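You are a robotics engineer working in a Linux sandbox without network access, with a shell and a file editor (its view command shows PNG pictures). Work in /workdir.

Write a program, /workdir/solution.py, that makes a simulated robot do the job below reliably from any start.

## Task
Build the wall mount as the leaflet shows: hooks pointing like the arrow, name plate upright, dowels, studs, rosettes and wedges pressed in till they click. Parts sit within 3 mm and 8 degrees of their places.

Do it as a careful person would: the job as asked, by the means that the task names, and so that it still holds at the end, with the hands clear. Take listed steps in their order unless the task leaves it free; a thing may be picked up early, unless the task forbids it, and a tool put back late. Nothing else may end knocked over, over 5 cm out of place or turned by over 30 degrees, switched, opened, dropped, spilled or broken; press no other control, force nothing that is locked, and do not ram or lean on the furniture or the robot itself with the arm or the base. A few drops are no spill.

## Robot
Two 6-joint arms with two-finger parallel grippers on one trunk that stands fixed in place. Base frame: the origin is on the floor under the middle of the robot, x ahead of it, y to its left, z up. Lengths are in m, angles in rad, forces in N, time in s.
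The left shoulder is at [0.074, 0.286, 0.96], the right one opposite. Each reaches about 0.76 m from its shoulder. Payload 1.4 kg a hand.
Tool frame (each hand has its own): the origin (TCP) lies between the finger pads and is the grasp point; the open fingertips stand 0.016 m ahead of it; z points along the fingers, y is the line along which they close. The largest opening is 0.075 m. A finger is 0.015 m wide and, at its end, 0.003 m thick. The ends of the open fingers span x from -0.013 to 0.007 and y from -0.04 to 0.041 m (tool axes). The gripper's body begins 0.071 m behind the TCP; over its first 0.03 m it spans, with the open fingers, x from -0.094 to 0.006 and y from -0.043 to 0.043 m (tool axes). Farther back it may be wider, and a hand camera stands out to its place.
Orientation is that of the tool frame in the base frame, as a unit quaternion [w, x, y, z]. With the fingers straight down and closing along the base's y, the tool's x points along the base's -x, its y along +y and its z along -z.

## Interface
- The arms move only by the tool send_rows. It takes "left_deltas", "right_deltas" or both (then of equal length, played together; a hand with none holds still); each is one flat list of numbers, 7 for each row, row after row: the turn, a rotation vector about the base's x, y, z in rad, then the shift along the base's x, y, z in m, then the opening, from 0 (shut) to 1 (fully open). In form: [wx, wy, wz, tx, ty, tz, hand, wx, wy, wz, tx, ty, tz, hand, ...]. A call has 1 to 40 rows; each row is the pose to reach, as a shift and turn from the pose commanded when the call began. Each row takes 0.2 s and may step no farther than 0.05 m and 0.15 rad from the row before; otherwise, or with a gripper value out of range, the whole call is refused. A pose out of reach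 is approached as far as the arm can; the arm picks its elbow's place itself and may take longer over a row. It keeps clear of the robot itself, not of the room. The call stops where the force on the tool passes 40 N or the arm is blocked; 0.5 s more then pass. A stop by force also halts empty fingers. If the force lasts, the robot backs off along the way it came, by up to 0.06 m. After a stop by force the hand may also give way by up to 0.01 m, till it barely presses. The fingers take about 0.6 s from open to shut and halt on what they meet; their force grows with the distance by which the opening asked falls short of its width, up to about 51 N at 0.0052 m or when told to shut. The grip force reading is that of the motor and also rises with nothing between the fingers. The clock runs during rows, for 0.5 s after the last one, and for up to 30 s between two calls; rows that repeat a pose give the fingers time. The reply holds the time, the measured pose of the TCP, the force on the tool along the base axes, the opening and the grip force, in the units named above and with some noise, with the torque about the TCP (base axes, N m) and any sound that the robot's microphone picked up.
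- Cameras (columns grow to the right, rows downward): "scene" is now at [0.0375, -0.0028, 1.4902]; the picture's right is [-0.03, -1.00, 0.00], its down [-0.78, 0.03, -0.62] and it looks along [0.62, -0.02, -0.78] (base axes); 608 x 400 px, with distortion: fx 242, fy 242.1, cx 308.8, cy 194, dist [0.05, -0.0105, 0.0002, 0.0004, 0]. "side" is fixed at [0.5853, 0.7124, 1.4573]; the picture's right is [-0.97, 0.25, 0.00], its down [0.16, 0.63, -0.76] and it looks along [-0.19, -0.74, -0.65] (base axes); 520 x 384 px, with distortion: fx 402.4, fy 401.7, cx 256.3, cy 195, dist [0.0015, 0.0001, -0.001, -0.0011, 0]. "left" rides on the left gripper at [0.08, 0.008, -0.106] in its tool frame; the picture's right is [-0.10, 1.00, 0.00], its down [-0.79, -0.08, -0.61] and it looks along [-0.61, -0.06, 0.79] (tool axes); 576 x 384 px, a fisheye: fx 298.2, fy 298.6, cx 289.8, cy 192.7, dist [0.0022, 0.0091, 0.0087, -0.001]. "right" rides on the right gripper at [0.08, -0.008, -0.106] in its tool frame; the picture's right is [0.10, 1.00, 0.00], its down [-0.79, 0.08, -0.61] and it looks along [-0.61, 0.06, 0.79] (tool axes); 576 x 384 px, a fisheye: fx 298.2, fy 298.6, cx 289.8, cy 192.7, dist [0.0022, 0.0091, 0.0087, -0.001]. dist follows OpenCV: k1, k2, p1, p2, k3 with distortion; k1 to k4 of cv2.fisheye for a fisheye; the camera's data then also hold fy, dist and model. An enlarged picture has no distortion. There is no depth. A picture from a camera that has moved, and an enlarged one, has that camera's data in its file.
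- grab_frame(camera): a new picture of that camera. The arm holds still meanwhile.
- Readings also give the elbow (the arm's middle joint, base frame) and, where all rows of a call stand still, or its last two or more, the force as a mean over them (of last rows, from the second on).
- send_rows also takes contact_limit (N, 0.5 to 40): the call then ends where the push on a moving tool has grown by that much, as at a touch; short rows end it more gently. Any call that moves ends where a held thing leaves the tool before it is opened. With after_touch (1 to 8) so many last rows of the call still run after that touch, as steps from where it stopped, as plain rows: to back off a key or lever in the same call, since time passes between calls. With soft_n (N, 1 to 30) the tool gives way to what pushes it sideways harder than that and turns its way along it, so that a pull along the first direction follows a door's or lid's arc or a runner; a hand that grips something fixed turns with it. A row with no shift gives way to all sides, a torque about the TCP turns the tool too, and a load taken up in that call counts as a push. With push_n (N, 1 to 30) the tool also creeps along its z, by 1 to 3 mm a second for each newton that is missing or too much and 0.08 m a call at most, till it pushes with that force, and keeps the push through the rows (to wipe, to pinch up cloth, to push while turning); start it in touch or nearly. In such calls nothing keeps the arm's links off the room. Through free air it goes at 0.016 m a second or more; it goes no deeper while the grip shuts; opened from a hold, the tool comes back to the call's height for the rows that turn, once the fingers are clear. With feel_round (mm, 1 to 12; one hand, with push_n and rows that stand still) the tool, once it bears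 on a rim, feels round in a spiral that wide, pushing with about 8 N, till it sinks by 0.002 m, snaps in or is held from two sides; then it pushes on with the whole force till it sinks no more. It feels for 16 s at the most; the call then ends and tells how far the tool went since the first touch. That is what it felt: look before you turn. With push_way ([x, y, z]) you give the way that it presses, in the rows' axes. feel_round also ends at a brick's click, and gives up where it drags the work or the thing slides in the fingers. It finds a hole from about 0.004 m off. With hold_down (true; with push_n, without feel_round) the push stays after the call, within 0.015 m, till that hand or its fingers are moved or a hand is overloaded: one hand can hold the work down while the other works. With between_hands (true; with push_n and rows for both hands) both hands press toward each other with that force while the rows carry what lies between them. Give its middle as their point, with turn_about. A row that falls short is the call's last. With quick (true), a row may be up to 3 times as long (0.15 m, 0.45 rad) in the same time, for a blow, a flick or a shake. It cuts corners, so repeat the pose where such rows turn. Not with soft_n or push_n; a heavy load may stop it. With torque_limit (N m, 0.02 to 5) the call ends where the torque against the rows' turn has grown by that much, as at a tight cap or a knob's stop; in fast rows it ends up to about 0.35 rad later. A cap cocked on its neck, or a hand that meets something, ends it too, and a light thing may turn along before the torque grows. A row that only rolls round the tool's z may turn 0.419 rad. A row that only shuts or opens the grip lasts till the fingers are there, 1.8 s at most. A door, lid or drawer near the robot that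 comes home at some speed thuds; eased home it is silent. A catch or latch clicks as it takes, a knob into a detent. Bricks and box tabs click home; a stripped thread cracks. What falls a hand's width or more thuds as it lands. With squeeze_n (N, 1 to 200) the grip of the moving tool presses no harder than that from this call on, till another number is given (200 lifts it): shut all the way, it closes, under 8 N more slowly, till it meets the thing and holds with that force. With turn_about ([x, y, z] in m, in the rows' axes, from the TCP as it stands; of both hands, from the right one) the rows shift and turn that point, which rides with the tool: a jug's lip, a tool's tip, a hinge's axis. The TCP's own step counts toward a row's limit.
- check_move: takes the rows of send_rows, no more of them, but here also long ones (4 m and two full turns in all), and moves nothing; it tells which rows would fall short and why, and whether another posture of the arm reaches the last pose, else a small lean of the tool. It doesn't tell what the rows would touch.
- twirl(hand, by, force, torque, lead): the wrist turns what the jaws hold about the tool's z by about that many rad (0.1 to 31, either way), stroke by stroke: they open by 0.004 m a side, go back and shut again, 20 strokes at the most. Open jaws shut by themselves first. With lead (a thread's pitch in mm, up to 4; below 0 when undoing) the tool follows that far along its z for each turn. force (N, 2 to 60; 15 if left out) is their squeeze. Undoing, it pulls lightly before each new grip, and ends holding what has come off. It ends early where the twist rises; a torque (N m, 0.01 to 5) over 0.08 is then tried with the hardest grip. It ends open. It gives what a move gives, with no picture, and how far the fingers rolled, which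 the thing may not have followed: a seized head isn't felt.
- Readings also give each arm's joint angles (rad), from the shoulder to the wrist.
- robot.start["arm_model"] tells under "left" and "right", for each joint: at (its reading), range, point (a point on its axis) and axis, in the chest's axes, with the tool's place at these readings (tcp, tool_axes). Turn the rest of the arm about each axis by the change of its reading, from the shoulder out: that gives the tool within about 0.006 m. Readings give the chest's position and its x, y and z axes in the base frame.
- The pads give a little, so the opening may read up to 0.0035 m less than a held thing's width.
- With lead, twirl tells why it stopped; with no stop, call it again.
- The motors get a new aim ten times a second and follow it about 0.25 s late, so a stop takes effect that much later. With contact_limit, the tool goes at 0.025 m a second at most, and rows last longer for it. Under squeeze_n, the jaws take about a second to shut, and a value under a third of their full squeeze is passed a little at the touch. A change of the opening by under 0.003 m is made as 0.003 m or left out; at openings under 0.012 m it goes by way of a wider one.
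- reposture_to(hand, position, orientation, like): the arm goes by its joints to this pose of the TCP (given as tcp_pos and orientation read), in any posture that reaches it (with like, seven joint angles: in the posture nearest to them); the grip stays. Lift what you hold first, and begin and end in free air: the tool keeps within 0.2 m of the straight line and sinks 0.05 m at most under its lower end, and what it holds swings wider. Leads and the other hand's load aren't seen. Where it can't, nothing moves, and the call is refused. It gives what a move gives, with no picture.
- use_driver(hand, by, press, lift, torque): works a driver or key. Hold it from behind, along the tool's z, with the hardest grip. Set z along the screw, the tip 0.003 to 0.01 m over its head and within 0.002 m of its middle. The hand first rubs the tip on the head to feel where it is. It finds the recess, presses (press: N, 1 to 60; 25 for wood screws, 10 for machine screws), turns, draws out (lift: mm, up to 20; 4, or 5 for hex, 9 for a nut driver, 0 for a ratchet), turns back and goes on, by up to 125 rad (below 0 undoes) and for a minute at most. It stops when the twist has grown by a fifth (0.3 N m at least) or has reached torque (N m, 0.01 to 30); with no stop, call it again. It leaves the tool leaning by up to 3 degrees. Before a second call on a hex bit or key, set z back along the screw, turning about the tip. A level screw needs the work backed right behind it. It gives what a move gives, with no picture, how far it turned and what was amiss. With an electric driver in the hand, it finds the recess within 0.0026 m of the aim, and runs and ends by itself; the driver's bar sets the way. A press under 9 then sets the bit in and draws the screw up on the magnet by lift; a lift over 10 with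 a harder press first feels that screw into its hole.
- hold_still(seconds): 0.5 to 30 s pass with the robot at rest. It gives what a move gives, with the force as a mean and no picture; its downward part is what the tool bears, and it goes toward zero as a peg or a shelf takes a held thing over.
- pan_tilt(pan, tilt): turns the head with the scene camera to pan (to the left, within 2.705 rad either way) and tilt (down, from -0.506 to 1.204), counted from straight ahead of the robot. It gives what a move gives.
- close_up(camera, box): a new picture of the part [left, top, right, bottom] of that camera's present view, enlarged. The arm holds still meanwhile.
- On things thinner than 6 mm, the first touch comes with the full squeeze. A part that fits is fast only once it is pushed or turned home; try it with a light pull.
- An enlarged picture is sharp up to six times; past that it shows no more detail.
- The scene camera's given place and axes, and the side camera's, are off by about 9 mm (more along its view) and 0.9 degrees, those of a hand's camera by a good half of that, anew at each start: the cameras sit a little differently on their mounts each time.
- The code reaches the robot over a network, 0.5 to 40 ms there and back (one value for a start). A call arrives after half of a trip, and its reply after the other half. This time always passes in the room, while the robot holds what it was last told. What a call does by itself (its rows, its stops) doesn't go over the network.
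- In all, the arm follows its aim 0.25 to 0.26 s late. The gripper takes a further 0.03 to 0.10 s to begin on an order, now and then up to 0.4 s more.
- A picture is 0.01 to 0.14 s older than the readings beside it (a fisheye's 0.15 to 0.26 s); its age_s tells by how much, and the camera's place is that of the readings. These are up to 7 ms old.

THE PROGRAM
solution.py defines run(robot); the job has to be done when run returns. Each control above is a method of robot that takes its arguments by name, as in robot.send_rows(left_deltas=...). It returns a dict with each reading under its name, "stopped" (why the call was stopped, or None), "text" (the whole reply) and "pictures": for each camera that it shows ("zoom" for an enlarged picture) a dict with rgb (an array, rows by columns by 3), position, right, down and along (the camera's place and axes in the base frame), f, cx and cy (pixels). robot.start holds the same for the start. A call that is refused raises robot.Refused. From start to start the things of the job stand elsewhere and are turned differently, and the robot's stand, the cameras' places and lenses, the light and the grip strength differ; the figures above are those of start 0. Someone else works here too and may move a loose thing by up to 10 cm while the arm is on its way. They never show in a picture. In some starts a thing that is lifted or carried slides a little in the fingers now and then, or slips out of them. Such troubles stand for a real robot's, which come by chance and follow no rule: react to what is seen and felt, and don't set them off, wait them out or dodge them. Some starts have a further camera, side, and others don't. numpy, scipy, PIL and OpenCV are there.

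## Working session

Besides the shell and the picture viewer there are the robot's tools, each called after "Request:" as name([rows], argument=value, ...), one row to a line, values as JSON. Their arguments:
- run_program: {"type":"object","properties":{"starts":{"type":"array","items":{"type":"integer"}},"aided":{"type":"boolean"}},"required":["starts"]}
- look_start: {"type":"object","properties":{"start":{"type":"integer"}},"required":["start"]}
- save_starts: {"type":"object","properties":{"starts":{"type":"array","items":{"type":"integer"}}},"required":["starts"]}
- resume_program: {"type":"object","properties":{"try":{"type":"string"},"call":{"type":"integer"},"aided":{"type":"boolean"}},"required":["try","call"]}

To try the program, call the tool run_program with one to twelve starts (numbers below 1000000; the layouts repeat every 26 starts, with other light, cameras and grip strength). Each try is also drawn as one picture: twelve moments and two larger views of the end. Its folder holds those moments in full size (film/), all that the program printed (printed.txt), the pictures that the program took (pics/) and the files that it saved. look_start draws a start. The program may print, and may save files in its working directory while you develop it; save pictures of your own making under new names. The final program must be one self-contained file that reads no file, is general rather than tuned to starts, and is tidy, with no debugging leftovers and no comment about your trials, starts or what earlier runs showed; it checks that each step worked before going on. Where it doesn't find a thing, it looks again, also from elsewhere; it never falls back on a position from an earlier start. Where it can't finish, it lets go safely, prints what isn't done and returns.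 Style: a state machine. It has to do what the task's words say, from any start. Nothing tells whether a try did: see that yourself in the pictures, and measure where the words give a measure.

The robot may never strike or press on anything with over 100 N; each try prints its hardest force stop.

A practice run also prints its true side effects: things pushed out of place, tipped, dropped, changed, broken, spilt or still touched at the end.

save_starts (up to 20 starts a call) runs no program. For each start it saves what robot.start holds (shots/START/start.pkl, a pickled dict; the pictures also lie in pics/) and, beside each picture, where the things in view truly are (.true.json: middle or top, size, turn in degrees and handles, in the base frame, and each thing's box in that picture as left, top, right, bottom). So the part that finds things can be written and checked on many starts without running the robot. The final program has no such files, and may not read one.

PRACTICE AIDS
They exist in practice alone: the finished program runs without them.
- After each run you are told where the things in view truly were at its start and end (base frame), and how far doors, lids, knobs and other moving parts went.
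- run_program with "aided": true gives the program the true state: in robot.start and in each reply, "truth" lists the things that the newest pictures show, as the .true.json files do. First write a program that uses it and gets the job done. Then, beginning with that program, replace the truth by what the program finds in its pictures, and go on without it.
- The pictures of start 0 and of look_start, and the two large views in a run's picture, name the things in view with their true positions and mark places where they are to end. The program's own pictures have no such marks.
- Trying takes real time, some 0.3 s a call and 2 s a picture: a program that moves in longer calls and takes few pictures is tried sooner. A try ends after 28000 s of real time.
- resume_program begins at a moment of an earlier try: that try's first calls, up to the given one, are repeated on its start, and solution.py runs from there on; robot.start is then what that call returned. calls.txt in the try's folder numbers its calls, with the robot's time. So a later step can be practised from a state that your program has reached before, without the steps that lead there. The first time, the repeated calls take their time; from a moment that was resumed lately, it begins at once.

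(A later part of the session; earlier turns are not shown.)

```bash
cd /workdir; cat src/00_head.py src/10_poses.py src/42_parts.py src/43_relief.py src/50_arms.py
```

```text
"""Builds the wall mount of the leaflet with two arms."""
import enum
import functools
import itertools
from collections import Counter, namedtuple
from types import SimpleNamespace

import cv2
import numpy as np
from scipy.ndimage import median_filter
from scipy.optimize import least_squares
from scipy.spatial import ConvexHull, cKDTree
from scipy.spatial.transform import Rotation

MM = 0.001
DEG = np.pi / 180
EX, EY, EZ = np.eye(3)
HANDS = ("left", "right")
# ---------------------------------------------------------------- poses

def unit(v):
    v = np.asarray(v, float)
    return v / np.maximum(np.linalg.norm(v, axis=-1, keepdims=True), 1e-12)


def rotation(vector):
    vector = np.asarray(vector, float)
    return cv2.Rodrigues(vector)[0] if vector.ndim == 1 else Rotation.from_rotvec(vector).as_matrix()


def pose(position=(0, 0, 0), R=np.eye(3)):
    T = np.zeros(np.broadcast_shapes(np.shape(position)[:-1], R.shape[:-2]) + (4, 4))
    T[..., :3, :3], T[..., :3, 3], T[..., 3, 3] = R, position, 1
    return T


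def flat_pose(x, y, z, yaw=0.0):
    return pose((x, y, z), rotation(EZ * yaw))


def tool_pose(position, yaw=0.0, tilt=0.0):
    """Fingers down with the camera on the robot's side, then leaning forward by tilt and turned by yaw."""
    return pose(position, rotation(EZ * yaw) @ rotation(-EY * tilt) @ np.diag([-1.0, 1, -1]))


def inverse(T):
    back = T[..., :3, :3].swapaxes(-1, -2)
    return pose(-(back @ T[..., :3, 3:])[..., 0], back)


def apply(T, points):
    return np.asarray(points) @ T[..., :3, :3].swapaxes(-1, -2) + (T[:3, 3] if T.ndim == 2 else T[..., None, :3, 3])


def shifted(T, by):
    return pose(T[..., :3, 3] + by, T[..., :3, :3])


def nudged(T, step, pivot=None):
    """T after a shift step[:3] and a turn step[3:] about the pivot (its own origin if left out)."""
    R = rotation(step[3:])
    pivot = T[:3, 3] if pivot is None else pivot
    return pose(pivot + R @ (T[:3, 3] - pivot) + step[:3], R @ T[:3, :3])


def difference(A, B):
    """The shift and turn that lead from pose B to pose A."""
    turn = Rotation.from_matrix(A[..., :3, :3] @ B[..., :3, :3].swapaxes(-1, -2)).as_rotvec()
    return np.concatenate([A[..., :3, 3] - B[..., :3, 3], turn], -1)


def apart(A, B):
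    """The distance and the angle between two poses."""
    step = difference(A, B)
    return np.linalg.norm(step[..., :3], axis=-1), np.linalg.norm(step[..., 3:], axis=-1)


def between(A, B, share):
    return nudged(A, difference(B, A) * share)


def yaw_of(T):
    return np.arctan2(T[1, 0], T[0, 0])


def wrapped(angle):
    return (angle + np.pi) % (2 * np.pi) - np.pi
# ---------------------------------------------------------------- the parts
# A part's origin is the middle of its foot; its axes are the work frame's once it is fitted.

def turned_shape(*profiles, rounded=False):
    shape = Shape(1.2 * MM)
    for profile in profiles:
        shape.add_turned(np.array(profile) * MM, rounded)
    return shape


def hook_shape():
    bends = ((19.2, 47.8, 7.2, 180, 90), (23, 60, 5, -90, 0), (21.2, 63.2, 6.8, 0, 90), (-5.2, 63.2, 6.8, 90, 180))
    profile = [(-12, 0), (12, 0)] + [(x + radius * np.cos(angle), z + radius * np.sin(angle))
                                     for x, z, radius, *ends in bends for angle in np.linspace(*ends, 4) * DEG]
    shape = Shape(3 * MM, rounding=1 * MM)
    shape.add_prism(np.array(profile) * MM, -9.53 * MM, 9.53 * MM, pose(R=rotation(EX * np.pi / 2)),
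                    pieces=[(0, 1, 2, 17), (2, 3, 16, 17), (3, 4, 15, 16), range(4, 16)])
    return shape


def wedge_shape():
    shape = Shape(2 * MM)
    foot, waist, top = (np.c_[rectangle(0, 0, thick, wide), np.full(4, z)] * MM
                        for thick, wide, z in ((4.6, 16, 0), (7, 18, 11), (7, 18, 36)))
    for low, high in ((foot, waist), (waist, top)):
        sides = unit(np.cross(np.roll(low, -1, 0) - low, high - low))
        for i in range(4):
            shape.add_edge(low[i], high[i], sides[i - 1], sides[i])
            if low is foot:
                shape.add_edge(low[i - 1], low[i], -EZ, sides[i - 1])
            else:
                shape.add_edge(high[i - 1], high[i], EZ, sides[i - 1])
    shape.solids.append(Solid(np.vstack([foot, waist, top])))
    return shape


def batten_shape():
    shape = Shape(3 * MM)
    shape.add_prism(rectangle(0, 0, 0.1856, 0.04), 0, 14 * MM)
    for side in (-1, 1):
        shape.add_hole(side * 0.079, 0, 14 * MM, 13.6 * MM)
        shape.add_slot(rectangle(side * 0.041, 0, 32.6 * MM, 20.4 * MM), 14 * MM)
    return shape


def plate_shape():
    shape = Shape(2 * MM)
    shape.add_prism(rectangle(0, 0, 0.032, 0.086), 0, 9 * MM)
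    shape.add_rim(rectangle(0, 0, 24.2 * MM, 44.4 * MM), 9.4 * MM, bright=-1)
    for x, y in STUD_HOLES:
        shape.add_hole(x, y, 9 * MM, 7.7 * MM)
    return shape


def resting(shape, roll, pitch):
    """The pose of a shape that is rolled and pitched by so many degrees and rests at the origin."""
    R = rotation(EX * roll * DEG) @ rotation(EY * pitch * DEG)
    return pose(-np.r_[(R @ shape.middle)[:2], (shape.corners @ R[2]).min()], R)


# A way to rest: the pose, and the turn about the vertical after which it looks the same (0 if round).
Rest = namedtuple("Rest", "pose period")


class Kind:
    """A kind of part, with the ways in which it rests on a level ground or leans on something, and its seats in the holders.

    Rests and leans are given as roll, pitch and period in degrees.
    """

    def __init__(self, name, count, colour, shape, rests, leans, seats=()):
        self.name, self.count, self.colour, self.shape, self.seats = name, count, colour, shape, seats
        self.rests, self.leans = ([Rest(resting(shape, roll, pitch), period * DEG) for roll, pitch, period in ways]
                                  for ways in (rests, [(*lean, 360) for lean in leans]))


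DOWEL = Kind("dowel", 4, "pale",
             turned_shape([(4.8, 0), (5.6, 0.55), (6, 1.5), (6, 32.5), (5.6, 33.45), (4.8, 34)], rounded=True),
             [(0, 0, 0), (0, 90, 180)], [(0, 25), (0, 48), (0, 70)], [flat_pose(x, y, 0) for x, y in DOWEL_RACK])
BATTEN = Kind("batten", 2, "walnut", batten_shape(), [(0, 0, 180), (90, 0, 180), (25, 0, 360)], [(0, 8), (15, 8), (-15, 8)])
PLATE = Kind("plate", 1, "slate", plate_shape(), [(0, 0, 180), (0, 90, 360), (0, 25, 360)], [(12, 0), (0, 48)])
STUD = Kind("stud", 2, "brass", turned_shape([(2, 0), (3, 1.25), (3, 19)], [(7, 19), (7, 27), (4, 30)]),
            [(0, 0, 0), (0, 180, 0), (0, 80, 360)], [(0, 30), (0, 55), (0, 110), (0, 135)],
            [flat_pose(x, y, 2 * MM) for x, y in STUD_HOLDERS])
ROSETTE = Kind("rosette", 2, "walnut",
               turned_shape([(4.8, 0), (6, 1.5), (6, 11)], [(13.93, 11), (13.93, 20.1), (10.9, 23.9), (6, 25.6), (0, 26.1)],
                            rounded=True),
               [(0, 0, 0), (0, 180, 0), (0, 90, 360), (0, 50, 360)], [(0, 25), (0, 125), (0, 155)],
               [flat_pose(x, y, 2 * MM) for x, y in ROSETTE_HOLDERS])
HOOK = Kind("hook", 4, "pale", hook_shape(),
            [(0, 0, 360), (90, 0, 360), (-90, 0, 360), (0, -90, 360), (0, 180, 360), (0, 75, 360)],
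            [(70, 0), (-70, 0), (110, 0), (-110, 0), (0, -70), (0, -110), (25, -90), (-25, -90), (65, -90), (-65, -90)])
WEDGE = Kind("wedge", 4, "red", wedge_shape(), [(0, 0, 180), (0, 90, 360), (90, 0, 360), (0, 180, 180)],
             [(0, 40), (0, 65), (0, 115), (0, 140), (35, 90), (65, 0), (115, 0)],
             [flat_pose(x, y, 0) for x, y in WEDGE_RACK])
KINDS = (DOWEL, BATTEN, PLATE, STUD, ROSETTE, HOOK, WEDGE)


class Part:
    """One of the parts, where it was last seen; the place in the wall mount that it has, and whether it is home.

    A doubtful part is to be looked at from near before the work goes on.
    """

    def __init__(self, kind, T, merit=0.0):
        self.kind, self.pose, self.merit = kind, T, merit
        self.place, self.home, self.seen_closely, self.doubtful = None, False, False, False

    @property
    def middle(self):
        return apply(self.pose, self.kind.shape.middle)

    @property
    def skin(self):
        return apply(self.pose, self.kind.shape.skin)


def shapes_of(parts):
    return [(part.kind.shape, part.pose) for part in parts]
# ---------------------------------------------------------------- heights

class Relief:
    """How high things stand at each square millimetre of the work frame."""
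    CORNER = np.array([-0.6, -0.8])

    def __init__(self, heights=None):
        self.heights = np.full((1000, 1600), TABLE, np.float32) if heights is None else heights

    def cells(self, points):
        return np.clip((points[..., :2] - self.CORNER) / MM + 0.5, 0, np.array(self.heights.shape) - 1).astype(np.int32)

    def at(self, points):
        row, column = ((points[..., k] * 1000 + (0.5 - float(self.CORNER[k]) * 1000)).astype(np.int32) for k in (0, 1))
        return self.heights.take(row * self.heights.shape[1] + column, mode="clip")

    def fill(self, corners, height, heights=None):
        hull = cv2.convexHull(np.ascontiguousarray(self.cells(corners)[:, ::-1]))
        cv2.fillConvexPoly(self.heights if heights is None else heights, hull, float(height))

    def plus(self, things):
        """A copy to which these (shape, pose) pairs are added."""
        heights = self.heights.copy()
        for shape, T in things:
            cells = self.cells(apply(T, shape.corners))
            whole = tuple(slice(low, high + 1) for low, high in zip(cells.min(0), cells.max(0)))
            before = heights[whole].copy()
            for solid in shape.solids:
                cells = self.cells(apply(T, solid.corners))
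                window = tuple(slice(low, high + 1) for low, high in zip(cells.min(0), cells.max(0)))
                spots = np.moveaxis(np.mgrid[window], 0, -1) * MM + self.CORNER - T[:2, 3]
                normals = solid.planes[:, :3] @ T[:3, :3].T
                slope = np.where(np.abs(normals[:, 2]) < 1e-6, 1e-6, normals[:, 2])
                cuts = T[2, 3] - (spots @ normals[:, :2].T + solid.planes[:, 3]) / slope
                top, bottom = cuts[..., slope > 0].min(-1), cuts[..., slope < 0].max(-1)
                heights[window] = np.maximum(heights[window], np.where(top >= bottom, top, TABLE))
            for mouth in shape.mouths if abs(T[2, 2]) > 0.95 else ():
                self.fill(apply(T, mouth), T[2, 3], heights)
            heights[whole] = np.maximum(heights[whole], before)
        return Relief(heights)

    def grown(self, millimetres):
        """A copy in which things are wider all round; narrower for a negative number."""
        disc = cv2.getStructuringElement(cv2.MORPH_ELLIPSE, (2 * abs(millimetres) + 1,) * 2)
        return Relief((cv2.dilate if millimetres > 0 else cv2.erode)(self.heights, disc))

    def clearance(self, points):
        """The least height of a cloud of points, or of each in a stack, over what stands below."""
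        return (points[..., 2] - self.at(points)).min(-1)

    def openness(self, eyes, points):
        """For each eye, the share that it sees of those points which lie above the relief."""
        points = points[points[:, 2] > self.at(points) + MM].astype(np.float32)
        rays = eyes[:, None].astype(np.float32) - points
        clear = np.ones(rays.shape[:2], bool)
        for share in np.geomspace(0.02, 0.9, 20).tolist():
            clear &= points[:, 2] + share * rays[..., 2] > self.at(points + share * rays)
        return clear.sum(1) / max(len(points), 1)


BARE_TRAY = Relief().plus([(TRAY, np.eye(4))])
# ---------------------------------------------------------------- arms

LOWEST = np.array([-2.583, -1.536, 0.45, -1.536, 0.035, -2.059])
HIGHEST = np.array([3.019, 2.059, 3.054, 1.536, 3.107, 2.059])
SQUARE = np.array([0, 0, np.pi / 2, np.pi / 2, np.pi / 2, 0])
FULL_GAP = 0.075
# How far each joint gives, motor and gears together, for each newton metre.
GIVE = np.array([0.136, 0.176, 0.26, 0.45, 0.9, 0.136]) * DEG
MOST_LAG = np.repeat([6 * MM, 1.5 * DEG], 3)


def turns_about(axis, angles):
    cross = np.cross(np.eye(3), axis)
    angles = np.asarray(angles)[..., None, None]
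    return np.eye(3) + np.sin(angles) * cross + (1 - np.cos(angles)) * (cross @ cross)


class Linkage:
    """The drawn geometry of one arm, in the base frame. Poses and joint angles may come in stacks."""

    def __init__(self, side):
        self.side = side
        self.axes = np.array([-EZ * side, EY, EY, EY, EX * side, EZ * side])
        self.points = np.array([(x, 0.3 * side, z) for x, z in (
            (0.06, 0.96), (0.08, 0.96), (0.08, 1.224), (0.325, 1.284), (0.325, 1.21), (0.325, 1.21))])
        self.tool = tool_pose((0.281, 0.3 * side, 1.0437))

    def chain(self, q):
        """The joints' axes and places, and the tool's pose."""
        T = np.broadcast_to(np.eye(4), q.shape[:-1] + (4, 4))
        axes, points = [], []
        for k, (axis, point) in enumerate(zip(self.axes, self.points)):
            axes.append(T[..., :3, :3] @ axis)
            points.append(T[..., :3, :3] @ point + T[..., :3, 3])
            R = turns_about(axis, q[..., k] - SQUARE[k])
            T = T @ pose(point - R @ point, R)
        return np.stack(axes, -2), np.stack(points, -2), T @ self.tool

    def joints(self, T):
        """The joint angles for a tool pose; the elbow comes out straight where the pose is too far."""
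        x, z = T[..., :3, 0], T[..., :3, 2]
        wrist = T[..., :3, :] @ WRIST - self.points[0]
        outward = unit(wrist * (1, 1, 0))
        pitch = np.arctan2((z * outward).sum(-1), -z[..., 2])
        far = (wrist * outward).sum(-1) - 0.02 - 0.074 * np.sin(pitch)
        high = wrist[..., 2] + 0.074 * np.cos(pitch)
        upper, lower = 0.264, np.hypot(0.245, 0.06)
        bend = np.arccos(np.clip((far ** 2 + high ** 2 - upper ** 2 - lower ** 2) / (2 * upper * lower), -1, 1))
        shoulder = np.pi / 2 - np.arctan2(high, far) - np.arctan2(lower * np.sin(bend), upper + lower * np.cos(bend))
        elbow = bend + np.arctan2(0.06, 0.245)
        back = -np.cos(pitch)[..., None] * outward - np.sin(pitch)[..., None] * EZ
        swing = np.arcsin(np.clip((z * np.cross(EZ, outward)).sum(-1), -1, 1))
        roll = np.arctan2((x * np.cross(z, back)).sum(-1), (x * back).sum(-1))
        return np.stack([-self.side * np.arctan2(outward[..., 1], outward[..., 0]), shoulder, elbow,
                         np.pi - pitch - shoulder - elbow, np.pi / 2 + self.side * swing, -self.side * roll], -1)

    def loads(self, q):
        """The torques with which the arm's weight bears on its joints."""
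        axes, points, tool = self.chain(q)
        weights = [(1, 1.3, points[..., 1:3, :].mean(-2)), (2, 1.0, points[..., 2:4, :].mean(-2)),
                   (3, 0.5, points[..., 3, :]), (4, 0.4, points[..., 4, :]),
                   (5, 0.7, tool[..., :3, :] @ np.array([-0.044, 0, -0.1, 1]))]
        return sum((np.cross(centre[..., None, :] - points, -9.8 * mass * EZ) * axes).sum(-1) * (np.arange(6) <= link)
                   for link, mass, centre in weights)


class Arm:
    """One arm, with what its camera has shown about the errors of its readings.

    The errors are the joints' zeros, the joints' give under load, and a shift and turn of the arm's foot.
    """
    USUAL = np.r_[np.zeros(6), (0, 0.04, 0.05, 0.25, 0.8, 0), np.zeros(3), (0, -1, 0)] * DEG
    SPREAD = np.r_[np.array([1, 1, 1, 2.5, 2, 2.5, 0.001, 0.02, 0.04, 0.12, 0.25, 0.001]) * DEG, np.full(3, 0.012),
                   np.array([0.2, 0.4, 0.3]) * DEG]

    def __init__(self, hand):
        self.hand = hand
        self.side = 1 if hand == "left" else -1
        self.linkage = Linkage(self.side)
        self.errors = self.USUAL.copy()
        self.base = np.eye(4)
        self.mount, self.mount_known = np.eye(4), False
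        self.sightings = []
        self.offset = self.lag = np.zeros(6)
        self.opening = 1.0
        self.commanded = self.read = self.q = self.gap = None

    def take_readings(self, reply):
        w, *vector = reply[self.hand + "_orientation"]
        self.read = pose(reply[self.hand + "_tcp_pos"], Rotation.from_quat([*vector, w]).as_matrix())
        self.q = self.linkage.joints(self.read)
        self.gap = reply[self.hand + "_finger_gap"]

    def pose_at(self, q, errors=None):
        """Where the tool is in the work frame when the joints read q."""
        errors = self.errors if errors is None else errors
        true = q + errors[:6] + errors[6:12] * self.linkage.loads(q)
        return nudged(self.base, errors[12:], self.shoulder) @ self.linkage.chain(true)[2]

    @property
    def tool(self):
        """Where the tool is now, with the offset that the last look has shown."""
        return nudged(self.pose_at(self.q), self.offset)

    @property
    def aim(self):
        """Where the tool would be if the joints had reached their command."""
        return nudged(self.pose_at(self.linkage.joints(self.commanded)), self.offset)

    @property
    def calibrated(self):
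        return len(self.sightings) >= 5

    @property
    def shoulder(self):
        return apply(self.base, self.linkage.points[0])

    @property
    def parked(self):
        """The readings at which the arm leaves the table to the other arm and to the head camera."""
        return self.linkage.joints(tool_pose((0.2, 0.43 * self.side, 1.04), 0.5 * self.side, 0.25))

    def straight(self, A, B, stride):
        """The readings along a straight line of the tool."""
        far, turn = apart(A, B)
        shares = np.linspace(0, 1, int(max(far / stride, turn / 0.1)) + 2)[1:]
        return list(self.joints_for(np.array([nudged(between(A, B, share), -self.offset) for share in shares])))

    def raised(self, T, height):
        """T raised to a height, and moved to or from the shoulder as far as it takes to stay in reach."""
        return T if T[2, 3] >= height else self.within_reach(shifted(T, EZ * (height - T[2, 3])))

    def within_reach(self, T):
        inward = unit((self.shoulder - T[:3, 3]) * (1, 1, 0))
        poses = shifted(T, np.outer(np.outer(np.arange(60) * 5 * MM, (1, -1)), inward))
        return poses[(self.margin(poses) > 0.05).argmax()]

    def unloaded(self, T):
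        """The readings at which the tool would be at T if the joints didn't give."""
        return self.linkage.joints(inverse(nudged(self.base, self.errors[12:], self.shoulder)) @ T) - self.errors[:6]

    def joints_for(self, T):
        """The readings at which the tool is at T."""
        q = self.unloaded(T)
        return q - self.errors[6:12] * self.linkage.loads(q)

    def bearing(self, q, force):
        """The command with which the tool stays where the readings q put it, while it presses down with that force."""
        axes, points, tool = self.linkage.chain(q)
        torques = -force * np.cross(axes, apply(tool, EZ * TIP) - points)[:, 2]
        return q + torques * GIVE

    def margin(self, T):
        """The angle that is left to the nearest joint limit or to the wall with the tool at T; below zero out of reach."""
        q = self.unloaded(T)
        return np.minimum(np.minimum(q - LOWEST, HIGHEST - q).min(-1), (T[..., 1, :] @ WRIST - WALL - 0.09) * 4)

    def make_up(self, goal, share):
        """Lets the next moves make up for that share of how far the tool has missed this goal."""
        self.lag = np.clip(difference(self.aim, between(goal, self.tool, share)), -MOST_LAG, MOST_LAG)

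    def run_up(self, goal, relief, cloud):
        """A shift up and aside from a goal that keeps a cloud of the tool's points clear of the relief, and from which
        each of the big joints has some way to go, so that none of them sticks."""
        shifts = np.vstack([drum(0, 0, 5 * MM, [8 * MM]), EZ * 8 * MM])
        turns = np.abs(self.joints_for(shifted(goal, shifts)) - self.joints_for(goal))[:, :3].min(1)
        return shifts[(turns + 10 * np.minimum(relief.clearance(apply(shifted(goal, shifts), cloud)) - 3 * MM, 0)).argmax()]

    def learn(self, tool):
        """Takes in that the tool has just been seen at this pose."""
        self.sightings.append((self.q, inverse(self.base) @ tool))
        q, seen = map(np.array, zip(*self.sightings[:10], *self.sightings[10:][-70:]))
        noise = np.repeat([0.7 * MM, 0.15 * DEG], 3)

        def misfit(x):
            off = difference(self.base @ seen, self.pose_at(q, self.USUAL + x * self.SPREAD)) / noise
            return np.r_[(off / (1 + (off / 3) ** 2) ** 0.25).ravel(), x]

        start = (self.errors - self.USUAL) / self.SPREAD
        self.errors = self.USUAL + least_squares(misfit, start, max_nfev=8).x * self.SPREAD
```

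```bash
cd /workdir; cat src/60_rig.py src/62_holding.py src/65_bench.py
```

```text
# ---------------------------------------------------------------- the robot's controls

class Trouble(Exception):
    """A step did not go as planned; the message tells what was seen or felt."""


class Rig:
    """Moves the arms and takes pictures, in the work frame."""

    def __init__(self, robot):
        self.robot = robot
        self.arms = [Arm(hand) for hand in HANDS]
        self.reply = robot.start
        self.head = None
        self.clicked = False
        for arm in self.arms:
            if "left_tcp_pos" not in robot.start: continue  # dev
            arm.take_readings(robot.start)
            arm.commanded = arm.read

    def call(self, control, **arguments):
        self.reply = getattr(self.robot, control)(**arguments)
        for arm in self.arms:
            if arm.hand + "_tcp_pos" in self.reply:
                arm.take_readings(self.reply)
        sounds = " ".join(line for line in self.reply["text"].splitlines() if line.startswith("heard"))
        self.clicked |= "snap" in sounds or "click" in sounds
        trace(control, arguments, self)  # dev
        return self.reply

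    def send(self, arm, poses, opening=None, **options):
        """Runs through commanded poses of the base frame, one a row. Returns why it stopped, or None."""
        arm.opening = arm.opening if opening is None else opening
        if inject(self, arm, poses): return "the held thing left the tool"  # dev
        for first in range(0, len(poses), 40):
            batch = np.array(poses[first:first + 40])
            steps = difference(batch, arm.commanded)
            rows = np.c_[steps[:, 3:], steps[:, :3], np.full(len(steps), arm.opening)]
            stopped = self.call("send_rows", **{arm.hand + "_deltas": rows.ravel().tolist()}, **options)["stopped"]
            arm.commanded = arm.read if stopped else batch[-1]
            log("     lag", short(difference(batch[-1], arm.read)))  # dev
            if stopped:
                return stopped
        return None

    def follow(self, arm, path, stride=0.04, rest=0, wait=0, **options):
        """Runs through a list of joint readings, in rows of about that length, with still rows before and after."""
        poses, last = [arm.commanded] * wait, arm.linkage.joints(arm.commanded)
        for q in path:
            fine = arm.linkage.chain(np.linspace(last, q, 9))[2]
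            far, turn = apart(fine[1:], fine[:-1])
            count = int(np.ceil(8 * max(far.max() / stride, turn.max() / min(stride * 5, 0.14), 1e-3)))
            poses += list(arm.linkage.chain(np.linspace(last, q, count + 1)[1:])[2])
            last = q
        return self.send(arm, poses + poses[-1:] * rest, **options)

    def glide(self, arm, *poses, stride=0.01, rest=2, **options):
        """Moves the tool through these poses in straight lines. Returns why it stopped, or None."""
        path = [q for A, B in zip((arm.aim, *poses), poses) for q in arm.straight(A, B, stride)]
        return self.follow(arm, path, rest=rest, **options)

    def creep(self, arm, goal, back=None, **options):
        """Eases the tool in to a goal, after backing off from it by that shift. The joints then lag much alike each time.

        Their friction may be taken for a touch, so a stop counts only if it comes again.
        """
        goal = nudged(goal, arm.lag)
        starts = [arm.aim] if back is None else [shifted(goal, back)] * 2
        far = apart(starts[0], goal)[0]
        steps = [between(goal, starts[0], left / far) for left in np.array([8, 5.5, 3.5, 2, 1, 0.4]) * MM if left < far]
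        return (self.glide(arm, *starts[1:], *starts[1:], *steps, goal, **options)
                and self.glide(arm, goal, stride=2 * MM, **options))

    def bear(self, arm, goal, force, stroke=np.zeros(3)):
        """Takes the tool to a goal, presses straight down there with that force through a stroke, and eases off again."""
        goal = nudged(goal, arm.lag)
        path, along = arm.straight(arm.aim, goal, 2 * MM), arm.straight(goal, shifted(goal, stroke), 3 * MM)
        rising, falling = ((0.2, 0.4, 0.6, 0.75, 0.9, 1), (1, 0.6, 0.2, 0)) if force > 8 else ((0.5, 1), (0,))
        path += [arm.bearing(path[-1], force * share) for share in rising] + [arm.bearing(q, force) for q in along]
        path += [arm.bearing(along[-1], force * share) for share in falling]
        self.follow(arm, path, rest=2, contact_limit=min(force + 14, 36))

    def travel(self, arm, goal, relief, gap=None, load=None, room=0.015, leaving=()):
        """Moves the tool through the leaving poses, then over the relief to the goal; load lists what it holds.

        The fingers go to the gap once they are above everything.
        """
        cloud = np.vstack([hand_points(arm.gap), *([] if gap is None else [hand_points(gap)]), *([] if load is None else [load])])
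        arm.commanded = between(arm.commanded, arm.read, 0.3 if apart(arm.commanded, arm.read)[0] < 4 * MM else 1)
        relief = relief.grown(8)
        poses = [arm.aim, *leaving]
        for height in np.arange(0.03, 0.32, 0.01):
            ends = arm.raised(poses[-1], height), arm.raised(goal, height)
            tools = arm.pose_at(np.linspace(*arm.joints_for(np.array(ends)), 50))
            if min(relief.clearance(points).min() for points in (apply(tools, cloud), wrist_points(tools))) > room:
                break
        up = [q for A, B in zip(poses, poses[1:]) for q in arm.straight(A, B, 0.01)]
        up += arm.straight(poses[-1], ends[0], 0.02) + [arm.joints_for(ends[0])]
        arm.offset = arm.lag = np.zeros(6)
        onward = [arm.joints_for(ends[1])] * 2 + arm.straight(ends[1], goal, 0.02)
        if gap is None:
            stopped = self.follow(arm, up + onward, rest=2)
        else:
            stopped = self.follow(arm, up) if ends[0][2, 3] > poses[0][2, 3] else None
            stopped = stopped or self.follow(arm, onward, rest=2, wait=3, opening=min(gap / FULL_GAP, 1.0))
        if stopped or apart(arm.tool, goal)[0] > 0.012:
            raise Trouble(f"the {arm.hand} hand did not get through: {stopped or 'it fell short'}")
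        if gap is not None and arm.gap > gap + 4 * MM:
            raise Trouble(f"the {arm.hand} hand's fingers do not shut")

    def park(self, arm, relief_of):
        if np.abs(arm.q - arm.parked).max() > 0.05:
            self.travel(arm, arm.pose_at(arm.parked), relief_of(), room=0.03)

    def set_gap(self, arm, gap, **options):
        self.send(arm, [arm.commanded] * 2, opening=min(gap / FULL_GAP, 1.0), **options)

    def picture(self, camera, box=None):
        if box is None:
            return View(self.call("grab_frame", camera=camera)["pictures"][camera])
        return View(self.call("close_up", camera=camera, box=[int(v) for v in box])["pictures"]["zoom"])

    def close_up(self, camera, wide, points, least):
        """An enlarged picture of these points of a wide one, no smaller than so many of its pixels."""
        pixels = wide.project(points)
        low, high = pixels.min(0), pixels.max(0)
        half = np.minimum(np.maximum((high - low) / 2, least / 2), wide.size / 2)
        middle = np.clip((low + high) / 2, half, wide.size - half)
        view = self.picture(camera, np.r_[middle - half, middle + half])
        view.pose = wide.pose
        return view

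    def look_closely(self, arm, wide, part):
        """A close-up of a part from where the hand's camera took this wide picture; that one itself for a long part."""
        shape = part.kind.shape
        if shape.size > 0.1:
            return wide
        view = self.close_up(arm.hand, wide, apply(part.pose, shape.middle + (shape.corners - shape.middle) * 1.5), 64)
        view.faint = 0.07
        return view

    def find_tray(self):
        """Sets the work frame by the head camera. Returns whether the tray was found."""
        wide = self.picture("scene")
        wide.pose = inverse(flat_pose(0.52, 0, 0.751)) @ wide.told
        likeness, seen = tray_likeness(wide), wide.pose
        tries = [flat_pose(x, y, 0, yaw) @ seen for x in np.arange(-0.2, 0.2, 0.02)
                 for y in np.arange(-0.24, 0.25, 0.02) for yaw in np.arange(-3, 4) * 5 * DEG]
        wide.pose = max(tries, key=likeness)
        likeness, seen = tray_likeness(wide), wide.pose
        step, _ = search(lambda x: likeness(nudged(seen, x, np.zeros(3))), np.repeat([0.012, 0.02], 3))
        wide.pose = nudged(seen, step, np.zeros(3))
        locate_camera([wide], TRAY, reaches=(4, 2))
        views = [self.close_up("scene", wide, box_corners(MAT[:2], y, [0]), 60) for y in ((-0.42, 0), (0, 0.42))]
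        _, weights = locate_camera(views, TRAY, reaches=(8, 4, 2))
        base = views[0].pose @ inverse(views[0].told)
        wide.pose = base @ wide.told
        self.head = wide
        origin = inverse(base)[:3, 3]
        for arm in self.arms:
            arm.base = inverse(flat_pose(*origin, -yaw_of(base)))
        log("tray", origin, yaw_of(base) / DEG, weights.mean())  # dev
        return weights.mean() > 0.4

    def find_fingers(self, arm):
        """Measures how the hand's camera sits, if the fingers show well enough."""
        views, gaps = [self.picture(arm.hand)], [arm.gap]
        for gap in (0.055, 0.03):
            self.set_gap(arm, gap)
            views.append(self.picture(arm.hand, (190, 125, 390, 258)))
            gaps.append(arm.gap)
        self.set_gap(arm, FULL_GAP)
        for view in views:
            view.pose = inverse(arm.read) @ view.told
        arm.mount, support = find_mount(views, gaps)
        log("mount", arm.hand, difference(arm.mount, inverse(arm.read) @ views[0].told) * 1000, support)  # dev
        arm.mount_known = support > 0.45

    def overview(self):
        """A view straight down on the table, joined from enlarged pictures of the head camera; None without the tray."""
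        boxes = [box_corners((-0.24, 0.2), (y - 0.165, y + 0.165), [0]) for y in (-0.39, -0.13, 0.13, 0.39)]
        views = [self.close_up("scene", self.head, box, 60) for box in boxes]
        wide = self.picture("scene")
        if not self.follow_tray(views):
            return None
        for view in [wide] + views:
            view.pose = self.head.pose
        return mosaic([wide] + views, (-0.26, 0.3), (-0.62, 0.62))

    def follow_tray(self, views):
        """Lets the work frame go along with the tray if it has slid. Returns whether these views show the tray."""
        T, weights = fit_pose(views, TRAY, np.eye(4), likely_moves(5 * MM, 1e-6, 1e-6, 1 * DEG), (), (8 * MM, 4 * MM, 2 * MM))
        far, turn = apart(T, np.eye(4))
        log("tray at", short(difference(T, np.eye(4))), weights.mean())  # dev
        if far + 0.3 * turn > 1.5 * MM and weights.mean() > 0.4:
            self.head.pose = inverse(T) @ self.head.pose
            for arm in self.arms:
                arm.base = inverse(T) @ arm.base
        return weights.mean() > 0.3

    def look(self, arm, things=(), held=(), pressing=False):
        """A picture of the hand's camera, placed by the tray in it, or by the readings where the tray doesn't show.

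        Things and held list (shape, pose) pairs that may hide the tray, the latter in the tool frame.
        """
        view = self.picture(arm.hand)
        expected = arm.tool @ arm.mount
        carried = [(gripper_shape(round(arm.gap / MM)), np.eye(4)), *held]
        known = arm.calibrated
        for rough in (False, True) if known else (True,):
            view.pose = expected
            if rough:
                likeness = tray_likeness(view, [(s, arm.tool @ T) for s, T in carried])
                spread = np.repeat([0.004, 0.015] if known else [0.012, 0.05], 3)
                view.pose = nudged(expected, search(lambda x: likeness(nudged(expected, x)), spread)[0])
            others = [*things, *((s, view.pose @ inverse(arm.mount) @ T) for s, T in carried)]
            information, weights = locate_camera([view], TRAY, others, (8, 4, 2.5), *((0.003, 0.015) if known else ()))
            seen = view.pose @ inverse(arm.mount)
            log("look", arm.hand, rough, len(weights), weights.mean(), short(difference(seen, arm.tool)))  # dev
            if len(weights) > 80 and weights.mean() > 0.45 and (not known or apart(seen, arm.tool)[0] < 0.012):
                if not pressing:
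                    if np.trace(np.linalg.inv(information + np.eye(6))[:3, :3]) < (0.7 * MM) ** 2:
                        arm.learn(seen)
                    arm.offset = difference(seen, arm.pose_at(arm.q))
                return view
            if len(weights) <= 80:
                break
        view.pose = expected
        return view
# ---------------------------------------------------------------- parts seen from near

# The reaches of a fit to a close-up, from round to round.
FINE = (2 * MM, 1 * MM, 0.5 * MM, 0.35 * MM)


def likely_moves_of(part):
    """How far a part that stands by itself is likely to be from where it was seen."""
    if part.place:
        return likely_moves(1 * MM, 2 * MM, 2 * DEG, 2 * DEG)
    level = any(abs(part.pose[2, :3] @ rest.pose[2, :3]) > 0.995 for rest in part.kind.rests[:2])
    spins = is_round(part.kind) and abs(part.pose[2, 2]) > 0.97
    return likely_moves(2 * MM, (0.3 if level else 1.5) * MM, (1 if level else 4) * DEG, 1e-4 if spins else 5 * DEG)


def rival_poses(part):
    """Other poses in which a part may be that doesn't show well where it was seen, each with a toll on its support."""
    T, place = part.pose, part.place
    if place and place.clicks:
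        return [(0.03, shifted(place.pose, EZ * up)) for up in np.arange(0, place.travel, 3 * MM)]
    near, far = drum(0, 0, 4 * MM, [0])[::4], drum(0, 0, 9 * MM, [0])[::2]
    rivals = [(0.05, shifted(T, by)) for by in (*near, *far)]
    rivals += [(0.05, nudged(T, np.r_[0, 0, 0, 0, 0, turn * DEG], part.middle)) for turn in (-7, 7)]
    if place:
        return [(-0.1, place.pose)] + rivals * (part.kind is not HOOK)
    return rivals + [(0.15 if part.seen_closely else 0.06, shifted(U, by))
                     for U in turned_over(part.kind, T) for by in (0, *near)]


def fit_at_rest(part, close, others, earlier):
    """The edges' support and the pose of a part that stands by itself, by a close-up and by earlier views."""
    kind, moves = part.kind, likely_moves_of(part)

    def fit(views, T, freedom, reaches, toll):
        T, weights = fit_pose(views, kind.shape, T, freedom, others, reaches)
        return Guess(weights.sum() / (len(weights) + 3) - toll, T)

    def finish(T, toll):
        T = fit([*earlier, close], T, moves, FINE[1:3], toll).pose
        return fit([close], T, moves * 0.1, FINE[2:3], toll)

    best = finish(fit([close], part.pose, moves, (5 * MM, 2 * MM), 0).pose, 0)
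    if best.score < 0.7 or not part.seen_closely:
        rough = [(fit([close], T, moves, (3 * MM, 1.5 * MM), toll), toll) for toll, T in rival_poses(part)]
        rough.sort(key=lambda entry: -entry[0].score)
        best = best_first([best] + [finish(guess.pose, toll) for guess, toll in rough[:4]])[0]
    if kind is PLATE and abs(best.pose[2, 2]) > 0.7 and not earlier:
        T, clear = read_label(close, best.pose)
        log("label", clear, apart(T, best.pose)[1])  # dev
        best = Guess(best.score, T) if clear > 0.08 else best
    return best


def pinched(held, grip):
    """Where a part that lies between open fingers at held comes to lie when they shut on it in about that grip."""
    pad = pose(EZ * 0.01)
    return nudged(inverse(grip), difference(held @ grip @ pad, pad) * (1, 0, 1, 0, 1, 0), pad[:3, 3])


def keeps_still(view, earlier, shape, T, fingers):
    """Whether the grain of a held part shows just where it did in an earlier picture of the hand's camera."""
    scale = view.scale_at(T[:3, 3]) * MM
    inside = cv2.erode(painted(view, *fingers, painted(view, shape, T), 0), None, iterations=int(scale) + 1) > 0
    pixels = np.stack(np.meshgrid(*map(np.arange, view.size)), -1)
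    grains = []
    for light in (view.light, sample(earlier.light, (pixels - view.middle) / view.focal * earlier.focal + earlier.middle)):
        smooth = cv2.GaussianBlur(np.log(light.sum(2) + 0.02), (0, 0), max(scale * 0.7, 1), sigmaY=max(scale / 4, 0.8))
        bends = cv2.Sobel(smooth, cv2.CV_32F, 0, 2)
        grains.append(bends / np.sqrt(cv2.GaussianBlur(bends * bends, (0, 0), scale * 2) + 1e-12) * inside)
    here, *aside = ((grains[0] * np.roll(grains[1], int(by * scale), 0)).sum() / (inside.sum() + 200)
                    for by in (0, *np.outer((0.6, 1, 1.5, 2, 2.5, 3), (1, -1)).ravel()))
    return here > max(max(aside) + 0.04, 0.14)


def fit_in_fingers(view, shape, T, tool, others, slides, margin):
    """The edges' support and the pose of a held part that was last at T. If it seems to have made one of the slides
    down the pads, or a turn between them, that has to fit better by the margin and by a toll."""
    x, y, z = tool[:3, :3].T
    across, none = unit(np.cross(y, apply(T, shape.middle) - view.eye)), np.zeros(3)
    moves = np.array([(*across * 1.2 * MM, *none), (*np.cross(y, across) * 0.35 * MM, *none), (*y * 0.7 * MM, *none),
                      (*none, *y * 0.8 * DEG), (*none, *x * 2 * DEG), (*none, *z * 1 * DEG)])

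    def telling(line):
        """How much each point tells of a move between the pads."""
        return 1 - 0.6 * (line.out @ y) ** 2

    def fit(start, reaches):
        U, _ = fit_pose([view], shape, start, moves, others, reaches, 0.05 * MM + shape.rounding * 0.3)
        line = outline(view, shape, U, others)
        if len(line.points) < 8:
            return Guess(0.0, start)
        match = EdgeMatch(view, line, max(2.0, 0.8 * MM * view.scale_at(U[:3, 3])))
        weights = match.nearest(np.zeros(len(line.points)), 0.4)[1]
        return Guess(0.3 + telling(line) @ (weights - 0.3) / max(telling(line).sum(), total), U)

    total = telling(outline(view, shape, T, others)).sum()
    near = fit(T, FINE)
    if near.score > (0.7 if slides else 0.42):
        return near
    down, pad = unit(y * y[2] - EZ), apply(tool, EZ * 0.01)
    rough = []
    for slide, angle in itertools.product((0, *slides), (0, 4, -4, 9, -9, 15, -15)):
        if slide * angle == 0 or near.score < 0.4:
            toll = margin + 0.012 * abs(slide) + (0.15 if angle else 0.03)
            score, U = fit(nudged(T, np.r_[down * slide * MM, y * angle * DEG], pad), FINE[:2])
            rough.append((score - toll, toll, U))
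    finer = [(toll, fit(U, FINE[2:])) for _, toll, U in sorted(rough, key=lambda entry: -entry[0])[:4]]
    log("  slid?", slides[:1], short(difference(near.pose, T)), near.score, *[(short(difference(g.pose, T)), round(float(g.score - t), 2)) for t, g in finer[:1]])  # dev
    return max([(0, near), *finer], key=lambda entry: entry[1].score - entry[0])[1]


def fits_mouth(kind, miss, slack):
    """Whether a part that is off by this shift and turn will go into its place."""
    x, y, _, roll, pitch, yaw = np.abs(miss) / slack
    if is_round(kind):
        return np.hypot(x, y) < 0.72 * MM and max(roll, pitch) < 1.5 * DEG
    along, across, length = {HOOK: (1.5, 0.4, 12), BATTEN: (0.9, 1.0, 79), PLATE: (0.7, 0.7, 31), WEDGE: (0.7, 1.0, 0)}[kind]
    return x < along * MM and y + length * MM * yaw < across * MM and max(roll, pitch) < 1.5 * DEG
# ---------------------------------------------------------------- the things on the table

class Bench:
    """What is known about the table and the parts on it."""
    FINDING_ORDER = (BATTEN, HOOK, PLATE, WEDGE, ROSETTE, STUD, DOWEL)

    def __init__(self, base, leaflet, parts=None):
        self.leaflet = [(LEAFLET, leaflet)]
        self.ground = BARE_TRAY.plus(self.leaflet)
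        self.ground.fill(apply(base, box_corners((-0.2, 0.172), (-0.44, 0.44), [0])), 0.125)
        self.ground.fill(box_corners((-1, 1), (-1, WALL), [0]), 1)
        self.parts, self.failures, self.doubts = parts or [], [], []
        self.latest, self.calm, self.count_when_calm = None, None, 0

    def things(self, without=None):
        return shapes_of(part for part in self.parts if part is not without)

    def relief(self, without=None):
        return self.ground.plus(self.things(without))

    def surroundings(self, without=None):
        return Surroundings(self.relief(without), self.failures)

    def loose(self, kind=None):
        return [part for part in self.parts if part.place is None and kind in (None, part.kind)]

    def missing(self, kind):
        return kind.count - sum(part.kind is kind for part in self.parts)

    def doubted(self, kind):
        return sum(part.kind is kind for part in self.doubts)

    def open_places(self):
        """The empty places of the first step that has any."""
        taken = [part.place for part in self.parts]
        return next(filter(None, ([place for place in stage if place not in taken] for stage in STAGES)), [])

    def place_taken_by(self, part):
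        """The empty place in which a loose part stands already, or None."""
        return next((place for place in self.open_places() if place.kind is part.kind and place.takes(part.pose)), None)

    def take_stock(self, view, covers=(), hints=()):
        """Checks the loose parts against a view straight down, and looks for those that are missing.

        A view without covers is the head camera's, and is compared with the calm one. Without hints, what is
        missing is put down where it is likeliest, as a doubtful part.
        """
        finder = Finder(view, [part for part in self.parts if part.place], [*self.leaflet, *covers], self.doubts,
                        None if covers else self.calm, self.open_places())
        for part in sorted(self.loose(), key=lambda part: np.linalg.norm(part.middle - view.eye)):
            merit = finder.confirm(part)
            unchanged = not covers and part.seen_closely and finder.unchanged(part)
            if merit is None or merit > 0.3 or unchanged or covers and part.seen_closely:
                finder.accept(part)
            if merit is None or merit < 0.5: log("confirm", part.kind.name, part.middle / MM, merit, unchanged)  # dev
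        self.parts = finder.parts
        known = len(self.parts)
        for sure in (True,) if hints else (True, False):
            for kind in filter(self.missing, self.FINDING_ORDER):
                least = 0.45 if sure else min(0.1 + 0.05 * self.doubted(kind), 0.4)
                finder.find(kind, self.missing(kind), least, hints)
        for part in self.parts[known:]:
            part.doubtful = bool(part.merit < 0.5 or self.calm is not None and not covers or self.place_taken_by(part))
        if not covers:
            self.latest = finder.evidence.light
        for part in self.parts[known:]: log("found", part.kind.name, part.merit, (part.middle / MM).round(1), part.pose[:3, 2].round(2), yaw_of(part.pose) / DEG)  # dev
        if len(self.parts) != known or known < 19: snap("stock", view, self.things(), 1)  # dev

    def settle(self):
        """Takes the head camera's latest view as the calm one, unless parts have gone missing."""
        if len(self.parts) >= self.count_when_calm:
            self.calm, self.count_when_calm = self.latest, len(self.parts)

    def guides_of(self, place):
        """The parts through and along which a part goes into this place."""
        placed = sorted((part for part in self.parts if part.place), key=lambda part: apart(part.pose, place.pose)[0])
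        return [next(part for part in placed if part.kind is kind) for kind in place.guides]

    def play_at(self, place):
        """The shift and turn by which a place goes along with its guide."""
        if not place.guides:
            return np.zeros(6)
        guide = self.guides_of(place)[0]
        step = difference(guide.pose @ inverse(guide.place.pose) @ place.pose, place.pose)
        step *= (1, 1, 0, 0, 0, 1)
        return np.clip(0.3 * step, -0.4 * MM, 0.4 * MM) if place.kind is STUD else step

    def next_transfer(self, places, arms):
        """The best next move of a part toward these places; None if there is none. Strays on the board go first."""
        kind = places[0].kind
        strays = [part for part in self.loose() if TRAY.solids[1].covers(part.skin, 3 * MM)]
        for part in strays:
            transfer = plan_transfer(part, places if part.kind is kind else [], arms, self.surroundings(part), 4)
            if transfer:
                return transfer
        best = None
        for most, enough in ((1, 2.3), (4, 3.9)):
            for part in self.loose(kind):
                transfer = plan_transfer(part, places, arms, self.surroundings(part), most)
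                if transfer and (best is None or transfer.cost < best.cost):
                    best = transfer
                if best and best.cost < enough:
                    return best
            if best and best.cost < 3.9:
                break
        return best
```

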